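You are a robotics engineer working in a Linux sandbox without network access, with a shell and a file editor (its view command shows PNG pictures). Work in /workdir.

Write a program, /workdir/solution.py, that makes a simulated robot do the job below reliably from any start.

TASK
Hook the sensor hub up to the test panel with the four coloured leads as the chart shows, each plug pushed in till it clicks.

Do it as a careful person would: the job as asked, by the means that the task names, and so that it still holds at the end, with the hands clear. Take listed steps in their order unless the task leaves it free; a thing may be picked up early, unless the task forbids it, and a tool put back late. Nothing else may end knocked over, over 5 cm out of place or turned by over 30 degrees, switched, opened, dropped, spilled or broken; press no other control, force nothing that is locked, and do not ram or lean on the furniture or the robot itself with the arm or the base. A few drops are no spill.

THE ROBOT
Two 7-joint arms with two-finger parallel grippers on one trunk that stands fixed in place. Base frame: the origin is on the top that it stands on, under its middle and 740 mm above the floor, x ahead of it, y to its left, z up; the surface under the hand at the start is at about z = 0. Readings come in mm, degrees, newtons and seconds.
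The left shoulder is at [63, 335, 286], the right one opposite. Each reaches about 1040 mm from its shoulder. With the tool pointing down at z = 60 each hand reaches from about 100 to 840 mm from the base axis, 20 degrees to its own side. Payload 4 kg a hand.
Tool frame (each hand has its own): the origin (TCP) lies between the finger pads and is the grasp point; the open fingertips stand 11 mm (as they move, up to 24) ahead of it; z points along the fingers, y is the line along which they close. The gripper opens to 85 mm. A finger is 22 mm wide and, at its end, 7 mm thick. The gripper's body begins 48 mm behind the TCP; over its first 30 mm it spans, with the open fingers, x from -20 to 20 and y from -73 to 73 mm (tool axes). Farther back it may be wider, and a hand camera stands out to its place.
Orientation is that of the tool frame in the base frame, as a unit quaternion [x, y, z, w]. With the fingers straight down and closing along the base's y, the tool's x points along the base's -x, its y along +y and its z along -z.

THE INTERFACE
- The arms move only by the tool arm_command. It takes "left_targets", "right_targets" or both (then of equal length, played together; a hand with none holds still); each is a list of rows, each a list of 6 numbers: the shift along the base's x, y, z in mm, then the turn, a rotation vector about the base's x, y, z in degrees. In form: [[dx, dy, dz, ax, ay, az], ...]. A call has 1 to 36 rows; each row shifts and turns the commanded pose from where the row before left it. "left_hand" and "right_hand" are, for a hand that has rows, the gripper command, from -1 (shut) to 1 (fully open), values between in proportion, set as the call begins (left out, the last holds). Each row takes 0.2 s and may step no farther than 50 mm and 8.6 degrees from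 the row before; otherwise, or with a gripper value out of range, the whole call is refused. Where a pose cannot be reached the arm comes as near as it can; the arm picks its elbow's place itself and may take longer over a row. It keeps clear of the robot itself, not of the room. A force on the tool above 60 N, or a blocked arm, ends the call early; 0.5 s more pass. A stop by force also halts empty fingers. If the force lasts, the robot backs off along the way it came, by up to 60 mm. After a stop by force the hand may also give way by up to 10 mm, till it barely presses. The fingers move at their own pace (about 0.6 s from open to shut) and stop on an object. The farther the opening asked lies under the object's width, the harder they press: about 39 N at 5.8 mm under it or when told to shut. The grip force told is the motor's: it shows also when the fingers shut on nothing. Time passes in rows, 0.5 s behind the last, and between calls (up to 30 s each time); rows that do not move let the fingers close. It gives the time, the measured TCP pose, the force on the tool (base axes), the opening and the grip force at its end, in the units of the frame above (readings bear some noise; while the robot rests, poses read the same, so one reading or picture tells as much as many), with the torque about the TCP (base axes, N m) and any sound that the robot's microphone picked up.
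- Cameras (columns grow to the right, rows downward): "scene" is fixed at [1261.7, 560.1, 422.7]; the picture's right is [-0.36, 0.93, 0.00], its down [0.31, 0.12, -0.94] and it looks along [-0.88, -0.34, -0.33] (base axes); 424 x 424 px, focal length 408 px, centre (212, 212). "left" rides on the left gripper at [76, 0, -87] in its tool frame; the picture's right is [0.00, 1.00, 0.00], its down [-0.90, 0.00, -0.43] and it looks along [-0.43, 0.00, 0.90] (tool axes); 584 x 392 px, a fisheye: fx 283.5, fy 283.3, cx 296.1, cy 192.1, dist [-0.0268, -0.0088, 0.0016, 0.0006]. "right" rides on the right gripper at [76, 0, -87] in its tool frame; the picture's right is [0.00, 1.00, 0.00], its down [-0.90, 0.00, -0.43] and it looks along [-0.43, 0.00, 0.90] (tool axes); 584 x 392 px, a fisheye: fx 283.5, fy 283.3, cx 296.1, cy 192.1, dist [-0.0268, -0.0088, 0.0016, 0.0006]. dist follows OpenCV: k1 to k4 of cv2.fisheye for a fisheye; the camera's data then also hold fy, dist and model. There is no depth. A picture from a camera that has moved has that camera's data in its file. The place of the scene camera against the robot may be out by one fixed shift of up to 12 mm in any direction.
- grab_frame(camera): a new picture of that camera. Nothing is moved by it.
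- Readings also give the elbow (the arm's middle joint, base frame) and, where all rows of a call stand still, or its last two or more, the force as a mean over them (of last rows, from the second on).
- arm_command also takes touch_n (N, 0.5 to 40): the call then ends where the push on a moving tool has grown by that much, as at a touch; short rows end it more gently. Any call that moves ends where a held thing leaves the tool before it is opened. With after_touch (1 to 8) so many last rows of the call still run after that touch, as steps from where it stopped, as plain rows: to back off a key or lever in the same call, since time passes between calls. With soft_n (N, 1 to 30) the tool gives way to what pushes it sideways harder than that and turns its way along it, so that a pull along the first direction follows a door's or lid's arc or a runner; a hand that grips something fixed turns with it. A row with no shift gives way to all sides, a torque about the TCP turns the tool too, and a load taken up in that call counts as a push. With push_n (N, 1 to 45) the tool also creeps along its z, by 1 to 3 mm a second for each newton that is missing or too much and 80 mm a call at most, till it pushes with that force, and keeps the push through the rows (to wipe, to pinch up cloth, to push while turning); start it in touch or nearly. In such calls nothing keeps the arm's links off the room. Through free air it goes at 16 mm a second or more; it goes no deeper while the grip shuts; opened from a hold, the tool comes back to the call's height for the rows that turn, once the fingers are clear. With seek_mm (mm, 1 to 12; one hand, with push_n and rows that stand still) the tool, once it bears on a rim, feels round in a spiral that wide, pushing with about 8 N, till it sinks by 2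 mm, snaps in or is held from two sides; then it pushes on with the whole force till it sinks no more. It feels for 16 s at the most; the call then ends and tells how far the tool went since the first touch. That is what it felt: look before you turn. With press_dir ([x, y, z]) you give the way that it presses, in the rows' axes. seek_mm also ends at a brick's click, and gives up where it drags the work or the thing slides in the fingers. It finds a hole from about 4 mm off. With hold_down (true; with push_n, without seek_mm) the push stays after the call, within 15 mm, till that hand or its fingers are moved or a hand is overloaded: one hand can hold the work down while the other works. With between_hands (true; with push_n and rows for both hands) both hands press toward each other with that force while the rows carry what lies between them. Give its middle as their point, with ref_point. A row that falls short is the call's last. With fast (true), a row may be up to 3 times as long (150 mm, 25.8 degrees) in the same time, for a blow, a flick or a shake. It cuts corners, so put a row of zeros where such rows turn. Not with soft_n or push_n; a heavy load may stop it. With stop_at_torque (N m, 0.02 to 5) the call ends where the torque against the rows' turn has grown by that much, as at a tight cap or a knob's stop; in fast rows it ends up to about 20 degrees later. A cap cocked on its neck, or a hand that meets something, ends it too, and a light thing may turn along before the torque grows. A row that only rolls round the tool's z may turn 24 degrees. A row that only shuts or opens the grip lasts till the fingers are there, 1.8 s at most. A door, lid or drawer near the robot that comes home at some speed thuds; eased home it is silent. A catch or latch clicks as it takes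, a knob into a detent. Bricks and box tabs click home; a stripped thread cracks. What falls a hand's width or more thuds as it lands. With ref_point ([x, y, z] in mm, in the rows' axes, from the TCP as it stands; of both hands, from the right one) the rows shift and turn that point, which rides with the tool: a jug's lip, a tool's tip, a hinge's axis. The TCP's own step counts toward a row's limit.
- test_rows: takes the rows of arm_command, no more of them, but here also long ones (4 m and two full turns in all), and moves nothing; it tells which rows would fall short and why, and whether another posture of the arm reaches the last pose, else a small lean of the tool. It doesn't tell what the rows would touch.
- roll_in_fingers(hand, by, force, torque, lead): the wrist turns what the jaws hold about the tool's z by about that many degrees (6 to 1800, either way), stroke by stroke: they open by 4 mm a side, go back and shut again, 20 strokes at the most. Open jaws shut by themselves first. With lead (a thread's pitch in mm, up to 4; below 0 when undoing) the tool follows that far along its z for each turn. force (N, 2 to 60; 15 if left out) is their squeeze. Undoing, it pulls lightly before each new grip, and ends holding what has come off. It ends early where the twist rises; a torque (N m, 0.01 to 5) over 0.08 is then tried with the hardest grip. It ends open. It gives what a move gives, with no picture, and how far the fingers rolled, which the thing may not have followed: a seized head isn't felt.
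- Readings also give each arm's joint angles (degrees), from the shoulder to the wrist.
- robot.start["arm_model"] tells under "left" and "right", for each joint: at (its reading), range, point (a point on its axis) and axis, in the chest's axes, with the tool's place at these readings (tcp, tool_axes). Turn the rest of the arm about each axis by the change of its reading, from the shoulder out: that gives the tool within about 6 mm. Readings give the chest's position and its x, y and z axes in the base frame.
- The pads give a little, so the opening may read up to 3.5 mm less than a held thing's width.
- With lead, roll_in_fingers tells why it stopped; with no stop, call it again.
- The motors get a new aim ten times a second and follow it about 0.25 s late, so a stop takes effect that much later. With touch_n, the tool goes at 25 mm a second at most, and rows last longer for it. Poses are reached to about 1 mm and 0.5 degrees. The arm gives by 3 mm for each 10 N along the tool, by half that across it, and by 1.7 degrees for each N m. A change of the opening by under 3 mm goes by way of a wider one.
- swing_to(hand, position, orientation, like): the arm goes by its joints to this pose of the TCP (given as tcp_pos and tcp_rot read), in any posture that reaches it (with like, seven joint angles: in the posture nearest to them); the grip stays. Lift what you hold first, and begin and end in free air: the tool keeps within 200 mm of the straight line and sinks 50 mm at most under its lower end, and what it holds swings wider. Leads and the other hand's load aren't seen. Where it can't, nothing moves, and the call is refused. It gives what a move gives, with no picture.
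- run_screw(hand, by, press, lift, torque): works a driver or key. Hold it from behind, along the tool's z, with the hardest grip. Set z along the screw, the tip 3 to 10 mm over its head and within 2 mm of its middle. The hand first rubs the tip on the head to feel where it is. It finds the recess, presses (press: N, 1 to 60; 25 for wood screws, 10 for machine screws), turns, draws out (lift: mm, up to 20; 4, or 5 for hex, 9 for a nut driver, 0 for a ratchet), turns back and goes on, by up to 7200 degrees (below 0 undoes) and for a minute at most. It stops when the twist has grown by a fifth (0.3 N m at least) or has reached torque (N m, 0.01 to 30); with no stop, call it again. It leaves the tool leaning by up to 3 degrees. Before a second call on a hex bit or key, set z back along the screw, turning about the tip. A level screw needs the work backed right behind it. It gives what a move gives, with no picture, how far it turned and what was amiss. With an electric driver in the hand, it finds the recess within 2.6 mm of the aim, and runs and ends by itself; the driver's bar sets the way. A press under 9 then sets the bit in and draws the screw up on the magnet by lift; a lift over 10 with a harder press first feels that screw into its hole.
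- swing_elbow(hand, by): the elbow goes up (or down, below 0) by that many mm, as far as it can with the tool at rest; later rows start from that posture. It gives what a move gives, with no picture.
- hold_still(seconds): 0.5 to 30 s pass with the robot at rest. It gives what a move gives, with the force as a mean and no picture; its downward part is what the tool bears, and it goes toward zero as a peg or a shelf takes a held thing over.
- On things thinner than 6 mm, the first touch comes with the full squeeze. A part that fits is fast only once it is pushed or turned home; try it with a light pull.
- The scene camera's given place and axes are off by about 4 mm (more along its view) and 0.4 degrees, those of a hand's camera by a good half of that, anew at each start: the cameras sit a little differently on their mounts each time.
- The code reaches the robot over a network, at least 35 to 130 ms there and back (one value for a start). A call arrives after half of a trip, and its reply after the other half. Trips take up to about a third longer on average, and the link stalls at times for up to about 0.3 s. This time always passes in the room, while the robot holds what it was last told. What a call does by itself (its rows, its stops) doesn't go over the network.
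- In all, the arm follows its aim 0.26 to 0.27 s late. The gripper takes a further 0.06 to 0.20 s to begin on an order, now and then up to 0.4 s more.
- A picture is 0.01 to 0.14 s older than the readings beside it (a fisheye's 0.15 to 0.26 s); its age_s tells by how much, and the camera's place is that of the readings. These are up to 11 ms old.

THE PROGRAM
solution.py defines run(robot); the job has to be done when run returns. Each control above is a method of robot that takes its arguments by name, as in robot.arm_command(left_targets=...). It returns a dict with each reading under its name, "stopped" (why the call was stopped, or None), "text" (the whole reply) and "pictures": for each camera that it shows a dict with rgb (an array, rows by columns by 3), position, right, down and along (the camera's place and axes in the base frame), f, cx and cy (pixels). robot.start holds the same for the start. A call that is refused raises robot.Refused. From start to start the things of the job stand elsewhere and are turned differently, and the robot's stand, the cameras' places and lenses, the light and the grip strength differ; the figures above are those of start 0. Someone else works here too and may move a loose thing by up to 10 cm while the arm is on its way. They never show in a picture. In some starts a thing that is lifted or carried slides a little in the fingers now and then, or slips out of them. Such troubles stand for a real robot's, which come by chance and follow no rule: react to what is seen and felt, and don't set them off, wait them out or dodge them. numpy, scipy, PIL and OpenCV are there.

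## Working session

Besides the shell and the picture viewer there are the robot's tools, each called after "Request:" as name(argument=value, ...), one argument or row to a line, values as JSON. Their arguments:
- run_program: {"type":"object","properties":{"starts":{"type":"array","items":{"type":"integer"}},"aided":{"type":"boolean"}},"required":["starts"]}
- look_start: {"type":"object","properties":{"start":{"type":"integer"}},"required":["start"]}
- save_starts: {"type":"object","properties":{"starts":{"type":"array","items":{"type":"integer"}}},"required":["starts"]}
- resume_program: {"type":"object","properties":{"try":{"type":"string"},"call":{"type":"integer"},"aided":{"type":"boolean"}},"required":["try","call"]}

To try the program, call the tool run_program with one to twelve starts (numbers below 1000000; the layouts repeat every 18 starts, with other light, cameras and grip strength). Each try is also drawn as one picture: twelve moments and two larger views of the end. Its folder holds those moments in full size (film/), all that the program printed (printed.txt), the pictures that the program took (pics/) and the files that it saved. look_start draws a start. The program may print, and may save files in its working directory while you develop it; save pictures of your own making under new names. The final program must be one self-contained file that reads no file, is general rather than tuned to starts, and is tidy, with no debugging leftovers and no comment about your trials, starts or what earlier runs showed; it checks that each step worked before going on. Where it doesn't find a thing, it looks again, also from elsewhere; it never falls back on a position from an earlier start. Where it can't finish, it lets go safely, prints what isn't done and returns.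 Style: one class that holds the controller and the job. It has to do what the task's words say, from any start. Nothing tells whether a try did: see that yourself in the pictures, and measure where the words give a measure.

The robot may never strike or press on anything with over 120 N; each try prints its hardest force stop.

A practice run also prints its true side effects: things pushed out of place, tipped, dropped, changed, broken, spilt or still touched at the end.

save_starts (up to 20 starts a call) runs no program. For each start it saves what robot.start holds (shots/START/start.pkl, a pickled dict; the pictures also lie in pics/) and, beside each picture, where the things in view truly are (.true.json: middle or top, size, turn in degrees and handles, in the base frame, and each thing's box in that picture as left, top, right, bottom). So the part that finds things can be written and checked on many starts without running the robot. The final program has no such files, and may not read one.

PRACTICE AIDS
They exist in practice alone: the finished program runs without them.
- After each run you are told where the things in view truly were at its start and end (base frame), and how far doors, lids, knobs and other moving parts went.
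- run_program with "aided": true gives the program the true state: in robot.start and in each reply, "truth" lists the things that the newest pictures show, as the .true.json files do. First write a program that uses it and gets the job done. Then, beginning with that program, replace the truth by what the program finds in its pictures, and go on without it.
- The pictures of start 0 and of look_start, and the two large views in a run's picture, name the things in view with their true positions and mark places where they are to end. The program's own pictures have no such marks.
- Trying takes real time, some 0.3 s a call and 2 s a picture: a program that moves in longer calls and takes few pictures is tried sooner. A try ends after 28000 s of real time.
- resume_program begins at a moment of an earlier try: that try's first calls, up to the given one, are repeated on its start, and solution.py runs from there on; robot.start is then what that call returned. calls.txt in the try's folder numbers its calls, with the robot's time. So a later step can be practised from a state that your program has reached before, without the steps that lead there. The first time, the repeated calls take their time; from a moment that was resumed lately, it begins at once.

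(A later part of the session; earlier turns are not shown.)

```bash
cd /workdir; cat dev/build.sh; wc -l src/*; cat src/70_work.py
```

```text
#!/bin/bash
# build.sh [tail file]
cd /workdir; cat src/[0-8]*.py ${1:-src/90_run.py} > solution.py; python3 -m py_compile solution.py && wc -l solution.py
  203 src/00_head.py
  292 src/10_motion.py
   97 src/20_camera.py
  107 src/30_boxes.py
   56 src/40_chart.py
  186 src/50_leads.py
  190 src/60_plan.py
  262 src/70_work.py
   10 src/90_run.py
 1403 total
    # ---------------------------------------------------------------- handling a lead

    def come_down(self, hand, pose, beyond):
        """Lower the hand to the pose and that much farther, unless it touches first; gives its height over the pose."""
        above, below = at_level(pose, self.pose(hand)[2]), at_level(pose, pose[2] - beyond)
        if self.move(hand, above) and not self.move(hand, above, below, stride=3.5, touch_n=TOUCH):
            self.command(hand, [[0, 0, 1.0, 0, 0, 0]])
        return self.pose(hand)[2] - pose[2]

    def pinch(self, grasp):
        """From above it, shut the fingers on a plug or a cable; true if they hold just that."""
        hand, gap = grasp["hand"], grasp["gap"]
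        highest, thinnest, thickest = (14.0, 13.0, 18.0) if "match" in grasp["thing"] else (6.0, 1.5, 6.0)
        tips = gap + self.come_down(hand, grasp["pose"], 4.0 if gap == ON_TABLE else 0.0)
        if tips < highest and thinnest < self.grip(hand, 0.0) < thickest:
            return True
        self.let_go(hand)
        return False

    def let_go(self, hand):
        """Open the fingers and take them straight up; there open them wide, to shed a cable that hangs on a pad."""
        self.hold[hand] = None
        self.grip(hand, GRASP_OPENING)
        self.move(hand, at_level(self.pose(hand), max(self.pose(hand)[2], CLEAR)))
        self.grip(hand, FULL_OPENING)

    def holding(self, hand):
        """Whether the fingers are shut on something."""
        return self.opening[hand] == 0 and self.now[hand + "_opening"] > 1.5

    def lay_down(self, hand, *poses):
        """Put down what the hand holds and let go: under the first of the poses that it gets to, or else near by."""
        pose, bench = self.pose(hand), self.bench()
        back = max(120 - self.box_frame(bench, pose[:3])[1], 0) * unit(bench["heading"])
        for goal in (*poses, np.r_[pose[:3] - back, pose[3:]]):
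            if not self.holding(hand) or self.carry(hand, at_level(goal, CARRY)):
                break
        if self.holding(hand):
            pose = self.pose(hand)
            self.come_down(hand, at_level(pose, self.grasp_pose(pose[:3], pose[3:], ON_TABLE + 3)[2]), 0.0)
        self.let_go(hand)

    def close_options(self, step, picture):
        """The ways to do a step by a close picture; none if the thing is gone. Hidden neighbours are remembered."""
        seen, socket = self.see_leads(picture), step["socket"]
        thing = self.find_again(step["thing"], seen)
        if thing is None:
            return []
        for colour, lead in seen.items():
            lead["plugs"] += [plug for plug in self.leads[colour]["plugs"]
                              if all(length(plug["point"] - other["point"]) > 35 for other in lead["plugs"])]
        if "place" in step:
            options = self.transfers(thing, step["place"], seen)
        else:
            options = self.insertions(thing, socket, seen)
        daring = step["blocked"] or socket["tries"] > 3
        return [dict(option, socket=socket) for option in options if daring or not option["blocked"]]

    def hover(self, step):
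        """Go over the thing, following it if it has moved; gives the step as chosen anew from there, or None."""
        for _ in range(4):
            hand = step["hand"]
            if not self.travel(hand, at_level(step["pose"], HOVER), GRASP_OPENING):
                break
            options, here = self.close_options(step, self.photograph(hand)), self.pose(hand)
            if not options:
                break
            step = min(options, key=lambda o: o["cost"] + (o["hand"] != hand or abs(o["pose"][3] - here[3]) > 60))
            off = at_level(step["pose"], HOVER) - here
            if step["hand"] == hand and length(off[:2]) < 25 and abs(off[3]) < 25:
                way = self.route(hand, step["goal"], step["pose"], CARRY)
                onward = -25 * UP if "place" in step else 40 * self.mouth(step["socket"])[1]
                if way and self.can_follow(hand, [step["pose"], *way, step["goal"] + np.r_[onward, 0, 0, 0]]):
                    return step
                break
        self.failures.append(step)
        return None

    def over_table(self, skip):
        """Look at the leads, choose a step and go over the thing that it takes; gives the step, or None."""
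        self.look_at_leads(skip)
        step = self.next_step()
        if step is None:
            return None
        step["socket"]["tries"] += 1
        return self.hover(step)

    def over_socket(self, socket):
        """Go over a plug that sticks in its socket short of home; gives the step to plug it in anew, or None."""
        mouth, way = self.mouth(socket)
        plug = {"colour": socket["colour"], "point": mouth - (COLLAR_END + socket["short"]) * way,
                "heading": heading_of(way), "match": 1.0, "covered": False}
        for step in sorted(self.insertions(plug, socket, self.no_leads()), key=lambda option: option["cost"])[:6]:
            if self.travel(step["hand"], at_level(step["pose"], CLEAR), GRASP_OPENING):
                return step
        return None

    def pull(self, step):
        """Take a lead by its plug or its cable and pull it to a better place."""
        if not self.pinch(step):
            return False
        self.lay_down(step["hand"], step["goal"])
        return length(self.pose(step["hand"])[:2] - step["goal"][:2]) < 30

    def see_hold(self, hand, colour):
        """Measure how the plug sits in the fingers, by its edges; tells how clearly they show, up to 1."""
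        picture, pose, expected = self.photograph(hand), self.pose(hand), np.r_[self.hold[hand], 0.0]
        own = picture["chroma"] * self.coloured(picture, HUES[colour], 0.12, 0.015)
        tint, shade = 2 * own / (ndimage.maximum_filter(own, 9) + 0.04), np.log(picture["grey"] + 0.03)
        reverse = abs(expected[2]) > 90

        def clearness(holds):
            axis = unit(180 - holds[:, 2])[:, [0, 2, 1]]
            aside = np.broadcast_to([0.0, -1.0 if reverse else 1.0, 0.0], axis.shape)
            frames = np.stack([axis, aside, np.cross(axis, aside)], 1) @ tool_axes(pose).T
            points = pose[:3] + holds[:, [0, 3, 1]] @ tool_axes(pose).T
            eyes = np.einsum("nij,nj->ni", frames, picture["position"] - points)
            parts = [(tint, contours(eyes, np.c_[PLUG_STATIONS, PLUG_RADII][2:]), 6),
                     (tint, arc(0, PLUG_RADIUS, 55), 2),
                     (shade, arc(COLLAR_END + 0.5, 7.5, 35), 1),
                     (shade, contours(eyes, [(24, NOSE_RADIUS), (18, NOSE_RADIUS)]), 1)]
            return sum(weight / 10 * contrast(picture, layer, points[:, None, None] + edges @ frames[:, None]).mean(-1)
                       for layer, edges, weight in parts)

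        def score(holds):
            # A plug that lay with its tail raised by another lead sits higher in the fingers, and nose down.
            off, raised = (holds - expected) / (3, 3, 6, 2), np.array([0.38, -0.5, -0.78 if reverse else 0.78, 0])
            off -= 0.85 * np.maximum(off @ raised, 0)[:, None] * raised
            return clearness(holds) - 0.035 * np.log1p(length(off) ** 2)

        coarse = grid_around(expected - (0, 4.5, 0, 0), (1.5, 1.5, 5, 0), (10, 9, 8, 0))
        stages = [(np.array((0.5, 0.5, 1.5, 0.4)) * scale, 2) for scale in (1, 0.55, 0.3)]
        fits = np.array([climb(score, guess, *stages) for guess in coarse[np.argsort(-score(coarse))[:5]]])
        best = score(fits).argmax()
        self.hold[hand] = fits[best, :3]
        return clearness(fits)[best]

    def ease_off(self, hand):
        """Give way till the tool bears next to no force, so that the arm won't spring when it is freed."""
        for _ in range(6):
            force = np.array(self.now[hand + "_contact_force"])
            if length(force) < 3.5:
                return
            self.command(hand, [[*(0.3 * force), 0, 0, 0]])

    def push_in(self, hand, socket, heading, nose_up):
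        """Feel the held plug's nose into the socket and push; true if it clicked home, else it is drawn back."""
        _, way = self.mouth(socket)
        far, near, home = [self.before(socket, self.hold[hand], heading, distance, nose_up)
                           for distance in (18.0, 4.0, -SEATED)]
        if self.clearance(hand, home, 2 * PLUG_RADIUS) < 0 or not self.can_follow(hand, [far, home]):
            return False
        if not self.move(hand, far, touch_n=TUG):
            return False
        if self.move(hand, near, stride=4.0, touch_n=TUG):
            self.sounds.discard("snap")
            self.command(hand, [[0.0] * 6] * 3, push_n=8.0, seek_mm=6.0, press_dir=way.tolist())
            self.ease_off(hand)
            for force in PUSHES:
                if "snap" not in self.sounds and self.holding(hand):
                    self.command(hand, [[*(2 * way), 0, 0, 0]] * (force // 3 + 3), touch_n=force)
                    self.ease_off(hand)
            if "snap" in self.sounds and (self.pose(hand) - home)[:3] @ way > -SEATED / 2:
                return True
        self.move(hand, far)
        return False

    def plug_in(self, step):
        """Pick up a plug, or draw it out if it sticks in its socket; bring it there and push it in till it clicks."""
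        hand, socket = step["hand"], step["socket"]
        if not self.pinch(step):
            return False
        self.hold[hand] = self.hold_on(step["thing"], self.pose(hand))
        if self.stuck(socket):
            socket["short"] = np.inf
            self.move(hand, self.pose(hand) - np.r_[NOSE_END * self.mouth(socket)[1], 0, 0, 0], stride=4.0)
        for nose_up in NOSE_UP:
            carried = self.holding(hand) and self.carry(hand, step["goal"])
            if not carried or self.see_hold(hand, socket["colour"]) < 0.47:
                break
            if self.push_in(hand, socket, step["goal"][3], nose_up):
                socket.update(filled=True, short=0.0)
                self.let_go(hand)
                print(f"{socket['colour']} clicked into the {BOX_NAMES[socket['box']]}")
                return True
        shifts = np.concatenate([distance * unit(np.arange(0.0, 360.0, 45.0)) for distance in (0, 50, 100)])
        room = self.roominess(socket, step["thing"]["point"] + shifts) - length(shifts) / 400
        self.lay_down(hand, step["pose"] + np.r_[shifts[room.argmax()], 0, 0, 0], step["pose"])
        return False

    # ---------------------------------------------------------------- the job

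    @staticmethod
    def stuck(socket):
        """Whether a socket has its plug in it, but short of home."""
        return not socket["filled"] and np.isfinite(socket["short"])

    def short_of_home(self, picture, socket, box):
        """How far off the ring the picture shows a plug of the socket's colour; infinite if it shows none there."""
        mouth, way = self.mouth(socket, box)

        def place(numbers):
            short, aside, turn = numbers
            axis = unit(heading_of(way) + turn)
            return mouth - (COLLAR_END + short) * axis + aside * np.cross(way, UP), axis

        guesses = np.array([(short, 0.0, turn) for short in (0, 4, 8) for turn in (0, 10, -10)])
        (short, _, _), match = self.fit_plug(picture, socket["colour"], place, guesses, 0.01)
        return short if match > 0.7 else np.inf

    def inspect(self):
        """Look whether the plugs that went in are still home: a lead lifted from under one can lever it out."""
        self.sounds.discard("pop")
        for index, box in enumerate(self.boxes):
            doubtful = [socket for socket in self.sockets if socket["box"] == index and np.isfinite(socket["short"])]
            places = self.lattice(box, range(-100, 101, 25), (80, 110, 140), (200, 230, 260))
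            row = self.lattice(box, (-85, 0, 85), (5, 60), (SOCKET_Z,))
            for looked, picture in enumerate(self.views(row, UP, places, 3 if doubtful else 0)):
                fit, shown = self.find_face(picture, box, (-30, 30), 3, 0)
                for socket in doubtful:
                    short = self.short_of_home(picture, socket, shown if fit > 0.45 else box)
                    short = min(short, socket["short"]) if looked else short
                    socket.update(filled=short < PLAY, short=short)
                doubtful = [socket for socket in doubtful if not socket["filled"]]
                if not doubtful:
                    break
            for socket in doubtful:
                if not socket["filled"]:
                    print(f"{socket['colour']} has come loose from the {BOX_NAMES[index]}")

    def work(self):
        """Plug in one end after the other, pulling a lead to a better place where its plug is hard to get at."""
        self.learn_job()
        fruitless = 0
        for _ in range(MOST_STEPS):
            stuck = next(filter(self.stuck, self.sockets), None)
            step = self.over_socket(stuck) if stuck else self.over_table(fruitless % 4)
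            fruitless += 1
            if step and not (self.pull if "place" in step else self.plug_in)(step):
                self.failures.append(step)
            elif step and step["socket"]["filled"]:
                self.failures, fruitless = [], 0
            if stuck or "pop" in self.sounds or all(socket["filled"] for socket in self.sockets):
                self.inspect()
            if all(socket["filled"] for socket in self.sockets):
                return

    def finish(self):
        """Let go, take the hands clear and tell how the job stands."""
        for hand in HANDS:
            if self.opening[hand] == 0:
                self.lay_down(hand)
        for hand in sorted(HANDS, key=self.parked):
            self.park(hand)
        missing = [f"{socket['colour']} into the {BOX_NAMES[socket['box']]}"
                   for socket in self.sockets if not socket["filled"]]
        if not self.sockets:
            print("not done: no lead is plugged in")
        elif missing:
            print("not done:", ", ".join(missing))
        else:
            print("done: all four leads are plugged in at both ends")
```

```bash
cd /workdir; cat src/90_run.py; cat src/00_head.py; cat dev/tail_r.py dev/tail_i.py dev/tail.py dev/ed.py
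```

```text
def run(robot):
    job = HookUp(robot)
    try:
        job.work()
    except (RuntimeError, robot.Refused) as trouble:
        print("giving up:", trouble)
    finally:
        job.finish()
"""Hook the sensor hub up to the test panel with the four coloured leads, as the chart shows.

Units are mm, degrees and newtons, in the base frame. A hand's pose is the array
[x, y, z, heading, pitch, roll]: with pitch and roll at zero the fingers point straight down and
the tool's -x, along which a held plug points, has that heading. Headings are not wrapped, so they
also tell how far the wrist is wound.
"""
import contextlib
import itertools

import cv2
import numpy as np
from scipy import ndimage, optimize, sparse
from scipy.sparse import csgraph
from scipy.spatial import cKDTree
from scipy.spatial.transform import Rotation

HANDS = ("left", "right")
UP = np.array([0.0, 0.0, 1.0])
HUES = {"yellow": (39, 72), "orange": (8, 38), "green": (85, 165), "purple": (250, 320)}
PANEL_HUE = (180, 232)
BOX_NAMES = ("hub", "panel")

# The boxes: each has a row of four sockets in its face, with a label over each.
BOX_LENGTH, BOX_DEPTH, BOX_HEIGHT = 192.0, 64.0, 88.0
SOCKET_Z, SOCKET_OFFSETS = 52.0, 45.0 * np.array([-1.5, -0.5, 0.5, 1.5])
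RING_RADIUS, HOLE_RADIUS, RING_HEIGHT = 10.5, 6.0, 1.0
LABEL_RISE, LABEL_SIZE = 24.5, (18.0, 16.0)
CHART_HEIGHT, CHART_LEAN, CHART_MIDDLE = 265.0, 30.0, 190.0

# A plug, along its axis from where the coloured body meets the collar.
PLUG_RADIUS, NOSE_RADIUS, CABLE_RADIUS = 8.0, 4.2, 2.5
PLUG_STATIONS = np.array([-42.0, -33.6, -33.5, -26.0, -19.7, 0.0])
PLUG_RADII = np.array([2.5, 2.5, 3.45, 4.85, 8.0, 8.0])
COLLAR_END, NOSE_END, LEAD_LENGTH = 15.5, 26.0, 560.0
SEATED = NOSE_END - COLLAR_END
PLAY = 2.5              # how far a latched plug may seem to stand off its ring

# The arm and its hand.
WRIST_BACK, UPPER_ARM, FOREARM = 310.0, 421.0, 314.0
FINGER_TIP, FINGER_WIDTH, FINGER_THICKNESS = 23.5, 22.0, 7.0
FINGER_OUTLINE = np.array([(9.3, 8.4, 0), (9.3, 8.4, -24.5), (9.3, 2.9, -24.5), (9.3, 2.9, 10.3), (9.3, 0, 10.3),
                           (-9.7, 0, 10.3), (-9.7, 0, -24.5)])
CAMERA_PLACE = np.array([76.0, 0.0, -87.0])
CAMERA_AXES = np.array([[0.0, 1.0, 0.0], [-0.903, 0.0, -0.43], [-0.43, 0.0, 0.903]])
FULL_OPENING, GRASP_OPENING = 85.0, 28.0
HIGH, CLEAR, CARRY, HOVER = 335.0, 130.0, 92.0, 80.0     # heights of the TCP
ON_TABLE, OVER_CABLES = 1.0, 6.0                         # heights of the fingertips at a grasp

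TOUCH, TUG = 3.0, 5.0                                    # forces that end a descent, and the carrying of a lead
PUSHES = (14, 18, 22, 28)                                # forces to push a plug in with, one after the other
NOSE_UP = (5.0, 9.0, 2.0)                                # tilts to offer a plug at, as it dips under the push

DEAR = 8.0              # what plugging in may cost before the plug is pulled to a better place instead
POOR = 10.0             # what a step may cost before it is put off till other leads are out of its way
MOST_STEPS = 80         # pulls and attempts to plug in, before giving up
TRACE_STEP = 15.0       # distance between the points along a traced cable


def unit(heading):
    """Level unit vector(s) with that heading."""
    angle = np.radians(heading)
    return np.stack([np.cos(angle), np.sin(angle), np.zeros_like(angle)], -1)


def heading_of(vector):
    """Direction of the vector(s) seen from above."""
    return np.degrees(np.arctan2(vector[..., 1], vector[..., 0]))


def nearest_turn(angle, to=0.0):
    """The angle, plus the whole turns that bring it nearest to another."""
    return to + (angle - to + 180.0) % 360.0 - 180.0


def length(vector):
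    """Length of the vector(s)."""
    return np.linalg.norm(vector, axis=-1)


def tool_axes(pose):
    """Matrix whose columns are the tool's axes at the pose(s)."""
    angles = np.asarray(pose, float)[..., 3:] * [1, -1, 1]
    turn = Rotation.from_euler("ZYX", angles.reshape(-1, 3), degrees=True).as_matrix()
    return (turn * [-1, 1, -1]).reshape(angles.shape[:-1] + (3, 3))


def at_level(pose, z):
    """The pose, drawn back or advanced along the fingers to that height."""
    way = tool_axes(pose)[:, 2]
    return np.r_[pose[:3] + way * (z - pose[2]) / way[2], pose[3:]]


def project(picture, points):
    """Pixels at which a picture shows the points."""
    local = (np.asarray(points, float) - picture["position"]) @ picture["axes"].T
    off = np.hypot(local[..., 0], local[..., 1]) + 1e-9
    if picture.get("model") == "fisheye":
        angle = np.arctan2(off, local[..., 2])
        scale = angle * np.polyval([*picture["dist"][::-1], 1.0], angle ** 2) / off
    else:
        scale = 1.0 / np.maximum(local[..., 2], 1e-3)
    focal = [picture["f"], picture.get("fy", picture["f"])]
    return local[..., :2] * scale[..., None] * focal + [picture["cx"], picture["cy"]]


def rays(picture, pixels):
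    """Unit directions in which a hand camera sees the pixels."""
    flat = (np.asarray(pixels, float) - [picture["cx"], picture["cy"]]) / [picture["f"], picture["fy"]]
    bent = length(flat)[..., None] + 1e-9
    angle = bent
    for _ in range(6):
        angle = bent / np.polyval([*picture["dist"][::-1], 1.0], np.minimum(angle, 1.4) ** 2)
    return np.concatenate([np.sin(angle) * flat / bent, np.cos(angle)], -1) @ picture["axes"]


def at_height(picture, pixels, z):
    """Points at height z that lie behind the pixels."""
    way = rays(picture, pixels)
    return picture["position"] + way * (z - picture["position"][2]) / np.minimum(way[..., 2:], -1e-3)


def sample(picture, layer, points, outside=0.0):
    """Values that a layer of the picture has at the points."""
    pixels = project(picture, points)
    values = ndimage.map_coordinates(layer, [pixels[..., 1].ravel(), pixels[..., 0].ravel()], order=1, cval=outside)
    return values.reshape(pixels.shape[:-1])


def sheet(middle, right, down, width, height, step):
    """Grid of points on a rectangle, rows by columns by 3."""
    across = np.arange(-(width // (2 * step)), width // (2 * step) + 1) * step
    along = np.arange(-(height // (2 * step)), height // (2 * step) + 1) * step
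    return middle + across[None, :, None] * right + along[:, None, None] * down


def edges_between(corners):
    """Edges (runs of points) from corner to corner."""
    return np.array([np.linspace(a, b, 12)[1:-1] for a, b in zip(corners, corners[1:])])


def both_sides(edges):
    """The edges and their mirror images in y, all in the same sense."""
    return np.concatenate([edges * [1, -1, 1], edges[..., ::-1, :]], -3)


def contours(eyes, profile):
    """The edges that a round thing with that profile (x, radius) shows to each of the eyes above it."""
    along, radius = np.moveaxis(edges_between(profile), -1, 0)
    slope = np.gradient(radius, axis=-1) / np.gradient(along, axis=-1)
    cosine = np.clip((radius - slope * (along - eyes[:, None, None, 0])) / eyes[:, None, None, 2], -0.95, 0.95)
    return both_sides(np.stack(np.broadcast_arrays(along, radius * np.sqrt(1 - cosine ** 2), radius * cosine), -1))


def arc(along, radius, spread):
    """An edge that goes round the x axis, by so many degrees to each side of z."""
    angles = np.radians(np.linspace(-spread, spread, 10))
    return np.c_[np.full(10, along), radius * np.sin(angles), radius * np.cos(angles)][None]


def contrast(picture, layer, edges):
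    """How clearly a layer of the picture steps down across each edge, from -1 to 1."""
    pixels = project(picture, edges)
    ways = np.gradient(pixels, axis=-2)
    across = ways[..., ::-1] * [1, -1] / length(ways)[..., None]
    sides = [ndimage.map_coordinates(layer, np.moveaxis(pixels + side * across, -1, 0)[::-1], order=1)
             for side in (0.9, -0.9)]
    return np.tanh((sides[0] - sides[1]) / 0.7).mean(-1)


def grid_around(middle, steps, counts):
    """All points that lie up to so many steps from the middle, along each axis."""
    spans = [range(-count, count + 1) for count in np.broadcast_to(counts, len(middle))]
    return middle + np.array(list(itertools.product(*spans))) * steps


def climb(score, start, *stages):
    """The best point by a score, sought on one grid (steps, counts) after the other."""
    for stage in stages:
        points = grid_around(start, *stage)
        start = points[score(points).argmax()]
    return start


def gap_to_block(points, low, high):
    """Distance from an axis-aligned block, below zero inside it."""
    out = np.maximum(np.subtract(low, points), np.subtract(points, high))
    return length(np.maximum(out, 0)) + np.minimum(out.max(-1), 0)


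def gap_to_rod(points, start, end, radius):
    """Distance from a rod with round ends."""
    axis = np.subtract(end, start)
    share = np.clip((points - start) @ axis / (axis @ axis), 0, 1)
    return length(points - start - share[..., None] * axis) - radius


def gap_to_post(points, foot, radius, height):
    """Distance from an upright cylinder."""
    side, top = length(points[..., :2] - foot[:2]) - radius, points[..., 2] - height
    return np.hypot(np.maximum(side, 0), np.maximum(top, 0)) + np.minimum(np.maximum(side, top), 0)




def run(robot):
    import pickle, time, traceback
    job = HookUp(robot)
    out = open("log.txt", "w")
    class Proxy:
        truth, calls = None, 0
        def __getattr__(s, k):
            if k in ("arm_command", "hold_still", "swing_to"): s.calls += 1
            return getattr(robot, k)
        def test_rows(s, **k):
            s.calls += 1; r = robot.test_rows(**k)
            if "would fall short" in r["text"]: note("  TEST", r["text"][r["text"].find("short") + 6:][:110])
            return r
        def grab_frame(s, **k):
            s.calls += 1; r = robot.grab_frame(**k); s.truth = r.get("truth"); return r
    job.robot = Proxy()
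    def fmt(v):
        if isinstance(v, np.ndarray): return str(v.round(1).tolist()) if v.size < 10 else f"<{v.shape}>"
        if isinstance(v, (float, np.floating)): return f"{v:.2f}"
            if "rgb" in v: return "<pic>"
            return "{" + " ".join(f"{k}:{fmt(x)}" for k, x in v.items() if k not in ("range", "filled", "gap", "goal", "tries")) + "}"
        if isinstance(v, (list, tuple)): return "(" + ",".join(fmt(x) for x in v[:8]) + ")"
        return "fn" if callable(v) else str(v)
    def note(*a):
        out.write(f"{job.now['time']:6.1f} #{job.robot.calls} " + " ".join(fmt(x) for x in a) + "\n"); out.flush()
    def wrap(name, args=True, result=True, only=lambda r: True, extra=lambda *a: ""):
        f = getattr(job, name)
        def g(*a, **k):
            t = time.process_time(); r = f(*a, **k)
            if only(r): note(name, *(a if args else ()), "->", r if result else "", extra(*a), f"cpu{time.process_time() - t:.0f}" if time.process_time() - t > 3 else "")
            return r
        setattr(job, name, g)
    pics = []
    ph = job.photograph
    def photo(hand):
        p = ph(hand)
        import sys
        caller = sys._getframe(1).f_code.co_name
        if caller == "views": caller = sys._getframe(2).f_code.co_name
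        pics.append(dict(tag=caller, hand=hand, picture={k: p[k] for k in p if k not in ("grey", "chroma", "hue", "saturation")}, pose=job.pose(hand), time=job.now["time"],
                         boxes=list(job.boxes), sockets=[dict(s) for s in job.sockets], hold=job.hold[hand], truth=job.robot.truth, call=job.robot.calls))
        note("PIC", len(pics) - 1, caller, hand, job.pose(hand))
        return p
    job.photograph = photo
    fp = job.fit_plug
    def fit(*a):
        r = fp(*a)
        import sys
        if sys._getframe(1).f_code.co_name != "find_plugs": note("  fit", a[1], a[3][0], r)
        return r
    cmd = job.command
    def command(hand, rows, opening=None, **o):
        r = cmd(hand, rows, opening, **o)
        more = {k: r[k] for k in r if k in ("heard",) or "first touch" in k}
        if more or o.get("push_n") or (r["stopped"] and "as was asked" not in r["stopped"]):
            note("  CMD", hand, job.pose(hand), str(r["stopped"])[:90], more, r[hand + "_contact_force"], r[hand + "_opening"])
        return r
    job.command = command
    wrap("next_step"); wrap("over_socket", False); wrap("short_of_home", False, extra=lambda p, s, b: (s["box"], s["colour"])); wrap("see_hold", extra=lambda h, c: job.hold[h]); wrap("carry", False, only=lambda r: not r, extra=lambda h, g: (job.pose(h), job.now["stopped"], job.now[h + "_contact_force"])); wrap("hover", False); wrap("come_down", False)
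    wrap("pinch", False, extra=lambda g: job.now[g["hand"] + "_opening"]); wrap("push_in", False, extra=lambda h, s, _, n: (job.pose(h) - job.before(s, job.hold[h], _, 0, n)) if job.hold[h] is not None else "")
    wrap("lay_down"); wrap("twisted", only=lambda r: r, extra=lambda h: job.now[h + "_joint angles"]); wrap("park", only=lambda r: not r); wrap("pull", False); wrap("plug_in", False)
    wrap("can_follow", only=lambda r: not r); wrap("route", only=lambda r: r is None); wrap("arrived", only=lambda r: not r, extra=lambda h, *a: job.pose(h))
    wrap("look_at_leads", extra=lambda *a: " | ".join(c[0] + str(len(l["cable"])) + " " + " ".join(f"{job.box_frame(job.bench(), p['point'])[:2].round().tolist()}/{nearest_turn(p['heading'] - job.bench()['heading']):.0f}/{p['match']:.2f}" for p in l["plugs"]) for c, l in job.leads.items()))
    def learn():
        job.boxes = [{'middle': np.array([287, 175, 52.]), 'heading': 135.}, {'middle': np.array([463, 351, 52.]), 'heading': 135.}]
        job.sockets = [{"box": k // 4, "place": k % 4, "colour": c, "filled": True, "short": 0.0, "tries": 0} for k, c in enumerate("yellow orange green purple orange purple yellow green".split())]
        job.leads = job.no_leads()
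        for k in range(2): job.photograph("left")
        job.inspect()
    job.learn_job = learn
    try:
        try:
            job.work()
        except (RuntimeError, robot.Refused) as trouble:
            print("giving up:", trouble)
        job.finish()
        note("END")
    finally:
        pickle.dump(pics, open("log.pkl", "wb"))


def run(robot):
    import pickle, time, traceback
    job = HookUp(robot)
    out = open("log.txt", "w")
    class Proxy:
        truth, calls = None, 0
        def __getattr__(s, k):
            if k in ("arm_command", "hold_still", "swing_to"): s.calls += 1
            return getattr(robot, k)
        def test_rows(s, **k):
            s.calls += 1; r = robot.test_rows(**k)
            if "would fall short" in r["text"]: note("  TEST", r["text"][r["text"].find("short") + 6:][:110])
            return r
        def grab_frame(s, **k):
            s.calls += 1; r = robot.grab_frame(**k); s.truth = r.get("truth"); return r
    job.robot = Proxy()
    def fmt(v):
        if isinstance(v, np.ndarray): return str(v.round(1).tolist()) if v.size < 10 else f"<{v.shape}>"
        if isinstance(v, (float, np.floating)): return f"{v:.2f}"
            if "rgb" in v: return "<pic>"
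            return "{" + " ".join(f"{k}:{fmt(x)}" for k, x in v.items() if k not in ("range", "filled", "gap", "goal", "tries")) + "}"
        if isinstance(v, (list, tuple)): return "(" + ",".join(fmt(x) for x in v[:8]) + ")"
        return "fn" if callable(v) else str(v)
    def note(*a):
        out.write(f"{job.now['time']:6.1f} #{job.robot.calls} " + " ".join(fmt(x) for x in a) + "\n"); out.flush()
    def wrap(name, args=True, result=True, only=lambda r: True, extra=lambda *a: ""):
        f = getattr(job, name)
        def g(*a, **k):
            t = time.process_time(); r = f(*a, **k)
            if only(r): note(name, *(a if args else ()), "->", r if result else "", extra(*a), f"cpu{time.process_time() - t:.0f}" if time.process_time() - t > 3 else "")
            return r
        setattr(job, name, g)
    pics = []
    ph = job.photograph
    def photo(hand):
        p = ph(hand)
        import sys
        caller = sys._getframe(1).f_code.co_name
        if caller == "views": caller = sys._getframe(2).f_code.co_name
        pics.append(dict(tag=caller, hand=hand, picture={k: p[k] for k in p if k not in ("grey", "chroma", "hue", "saturation")}, pose=job.pose(hand), time=job.now["time"],
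                         boxes=list(job.boxes), sockets=[dict(s) for s in job.sockets], hold=job.hold[hand], truth=job.robot.truth, call=job.robot.calls))
        note("PIC", len(pics) - 1, caller, hand, job.pose(hand))
        return p
    job.photograph = photo
    fp = job.fit_plug
    def fit(*a):
        r = fp(*a)
        import sys
        if sys._getframe(1).f_code.co_name != "find_plugs": note("  fit", a[1], a[3][0], r)
        return r
    cmd = job.command
    def command(hand, rows, opening=None, **o):
        r = cmd(hand, rows, opening, **o)
        more = {k: r[k] for k in r if k in ("heard",) or "first touch" in k}
        if more or o.get("push_n") or (r["stopped"] and "as was asked" not in r["stopped"]):
            note("  CMD", hand, job.pose(hand), str(r["stopped"])[:90], more, r[hand + "_contact_force"], r[hand + "_opening"])
        return r
    job.command = command
    wrap("next_step"); wrap("over_socket", False); wrap("short_of_home", False, extra=lambda p, s, b: (s["box"], s["colour"])); wrap("see_hold", extra=lambda h, c: job.hold[h]); wrap("carry", False, only=lambda r: not r, extra=lambda h, g: (job.pose(h), job.now["stopped"], job.now[h + "_contact_force"])); wrap("hover", False); wrap("come_down", False)
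    wrap("pinch", False, extra=lambda g: job.now[g["hand"] + "_opening"]); wrap("push_in", False, extra=lambda h, s, _, n: (job.pose(h) - job.before(s, job.hold[h], _, 0, n)) if job.hold[h] is not None else "")
    wrap("lay_down"); wrap("twisted", only=lambda r: r, extra=lambda h: job.now[h + "_joint angles"]); wrap("park", only=lambda r: not r); wrap("pull", False); wrap("plug_in", False)
    wrap("can_follow", only=lambda r: not r); wrap("route", only=lambda r: r is None); wrap("arrived", only=lambda r: not r, extra=lambda h, *a: job.pose(h))
    wrap("look_at_leads", extra=lambda *a: " | ".join(c[0] + str(len(l["cable"])) + " " + " ".join(f"{job.box_frame(job.bench(), p['point'])[:2].round().tolist()}/{nearest_turn(p['heading'] - job.bench()['heading']):.0f}/{p['match']:.2f}" for p in l["plugs"]) for c, l in job.leads.items()))
    push_in, seen = job.push_in, []
    def push_in2(hand, socket, heading, nose_up):
        r = push_in(hand, socket, heading, nose_up)
        if r and not any(socket is s for s in seen):
            seen.append(socket)
            if len(seen) in (2, 5, 7):
                way, start = job.mouth(socket)[1], job.pose(hand)
                for k in range(16):
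                    job.command(hand, [[*(-1.0 * way), 0, 0, 0]])
                    if (start - job.pose(hand))[:3] @ way > 4.5: break
                job.ease_off(hand)
                note("INJECT loosen", socket["box"], socket["colour"], (start - job.pose(hand))[:3] @ way, k)
        return r
    job.push_in = push_in2
    try:
        try:
            job.work()
        except (RuntimeError, robot.Refused) as trouble:
            print("giving up:", trouble)
        job.finish()
        note("END")
    finally:
        pickle.dump(pics, open("log.pkl", "wb"))


def run(robot):
    import pickle, time, traceback
    job = HookUp(robot)
    out = open("log.txt", "w")
    class Proxy:
        truth, calls = None, 0
        def __getattr__(s, k):
            if k in ("arm_command", "hold_still", "swing_to"): s.calls += 1
            return getattr(robot, k)
        def test_rows(s, **k):
            s.calls += 1; r = robot.test_rows(**k)
            if "would fall short" in r["text"]: note("  TEST", r["text"][r["text"].find("short") + 6:][:110])
            return r
        def grab_frame(s, **k):
            s.calls += 1; r = robot.grab_frame(**k); s.truth = r.get("truth"); return r
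    job.robot = Proxy()
    def fmt(v):
        if isinstance(v, np.ndarray): return str(v.round(1).tolist()) if v.size < 10 else f"<{v.shape}>"
        if isinstance(v, (float, np.floating)): return f"{v:.2f}"
            if "rgb" in v: return "<pic>"
            return "{" + " ".join(f"{k}:{fmt(x)}" for k, x in v.items() if k not in ("range", "filled", "gap", "goal", "tries")) + "}"
        if isinstance(v, (list, tuple)): return "(" + ",".join(fmt(x) for x in v[:8]) + ")"
        return "fn" if callable(v) else str(v)
    def note(*a):
        out.write(f"{job.now['time']:6.1f} #{job.robot.calls} " + " ".join(fmt(x) for x in a) + "\n"); out.flush()
    def wrap(name, args=True, result=True, only=lambda r: True, extra=lambda *a: ""):
        f = getattr(job, name)
        def g(*a, **k):
            t = time.process_time(); r = f(*a, **k)
            if only(r): note(name, *(a if args else ()), "->", r if result else "", extra(*a), f"cpu{time.process_time() - t:.0f}" if time.process_time() - t > 3 else "")
            return r
        setattr(job, name, g)
    pics = []
    ph = job.photograph
    def photo(hand):
        p = ph(hand)
        import sys
        caller = sys._getframe(1).f_code.co_name
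        if caller == "views": caller = sys._getframe(2).f_code.co_name
        pics.append(dict(tag=caller, hand=hand, picture={k: p[k] for k in p if k not in ("grey", "chroma", "hue", "saturation")}, pose=job.pose(hand), time=job.now["time"],
                         boxes=list(job.boxes), sockets=[dict(s) for s in job.sockets], hold=job.hold[hand], truth=job.robot.truth, call=job.robot.calls))
        note("PIC", len(pics) - 1, caller, hand, job.pose(hand))
        return p
    job.photograph = photo
    fp = job.fit_plug
    def fit(*a):
        r = fp(*a)
        import sys
        if sys._getframe(1).f_code.co_name != "find_plugs": note("  fit", a[1], a[3][0], r)
        return r
    cmd = job.command
    def command(hand, rows, opening=None, **o):
        r = cmd(hand, rows, opening, **o)
        more = {k: r[k] for k in r if k in ("heard",) or "first touch" in k}
        if more or o.get("push_n") or (r["stopped"] and "as was asked" not in r["stopped"]):
            note("  CMD", hand, job.pose(hand), str(r["stopped"])[:90], more, r[hand + "_contact_force"], r[hand + "_opening"])
        return r
    job.command = command
    wrap("next_step"); wrap("over_socket", False); wrap("short_of_home", False, extra=lambda p, s, b: (s["box"], s["colour"])); wrap("see_hold", extra=lambda h, c: job.hold[h]); wrap("carry", False, only=lambda r: not r, extra=lambda h, g: (job.pose(h), job.now["stopped"], job.now[h + "_contact_force"])); wrap("hover", False); wrap("come_down", False)
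    wrap("pinch", False, extra=lambda g: job.now[g["hand"] + "_opening"]); wrap("push_in", False, extra=lambda h, s, _, n: (job.pose(h) - job.before(s, job.hold[h], _, 0, n)) if job.hold[h] is not None else "")
    wrap("lay_down"); wrap("twisted", only=lambda r: r, extra=lambda h: job.now[h + "_joint angles"]); wrap("park", only=lambda r: not r); wrap("pull", False); wrap("plug_in", False)
    wrap("can_follow", only=lambda r: not r); wrap("route", only=lambda r: r is None); wrap("arrived", only=lambda r: not r, extra=lambda h, *a: job.pose(h))
    wrap("look_at_leads", extra=lambda *a: " | ".join(c[0] + str(len(l["cable"])) + " " + " ".join(f"{job.box_frame(job.bench(), p['point'])[:2].round().tolist()}/{nearest_turn(p['heading'] - job.bench()['heading']):.0f}/{p['match']:.2f}" for p in l["plugs"]) for c, l in job.leads.items()))
    try:
        try:
            job.work()
        except (RuntimeError, robot.Refused) as trouble:
            print("giving up:", trouble)
        job.finish()
        note("END")
    finally:
        pickle.dump(pics, open("log.pkl", "wb"))
def sub(f,a,b):
    s=open('/workdir/src/'+f).read(); assert s.count(a)==1,(f,a,s.count(a)); open('/workdir/src/'+f,'w').write(s.replace(a,b))
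def cut(f,a,b,new):
    s=open('/workdir/src/'+f).read(); assert s.count(a)==1,(f,a,s.count(a)); i=s.index(a); j=s.index(b,i) if b else len(s); open('/workdir/src/'+f,'w').write(s[:i]+new+s[j:])
```

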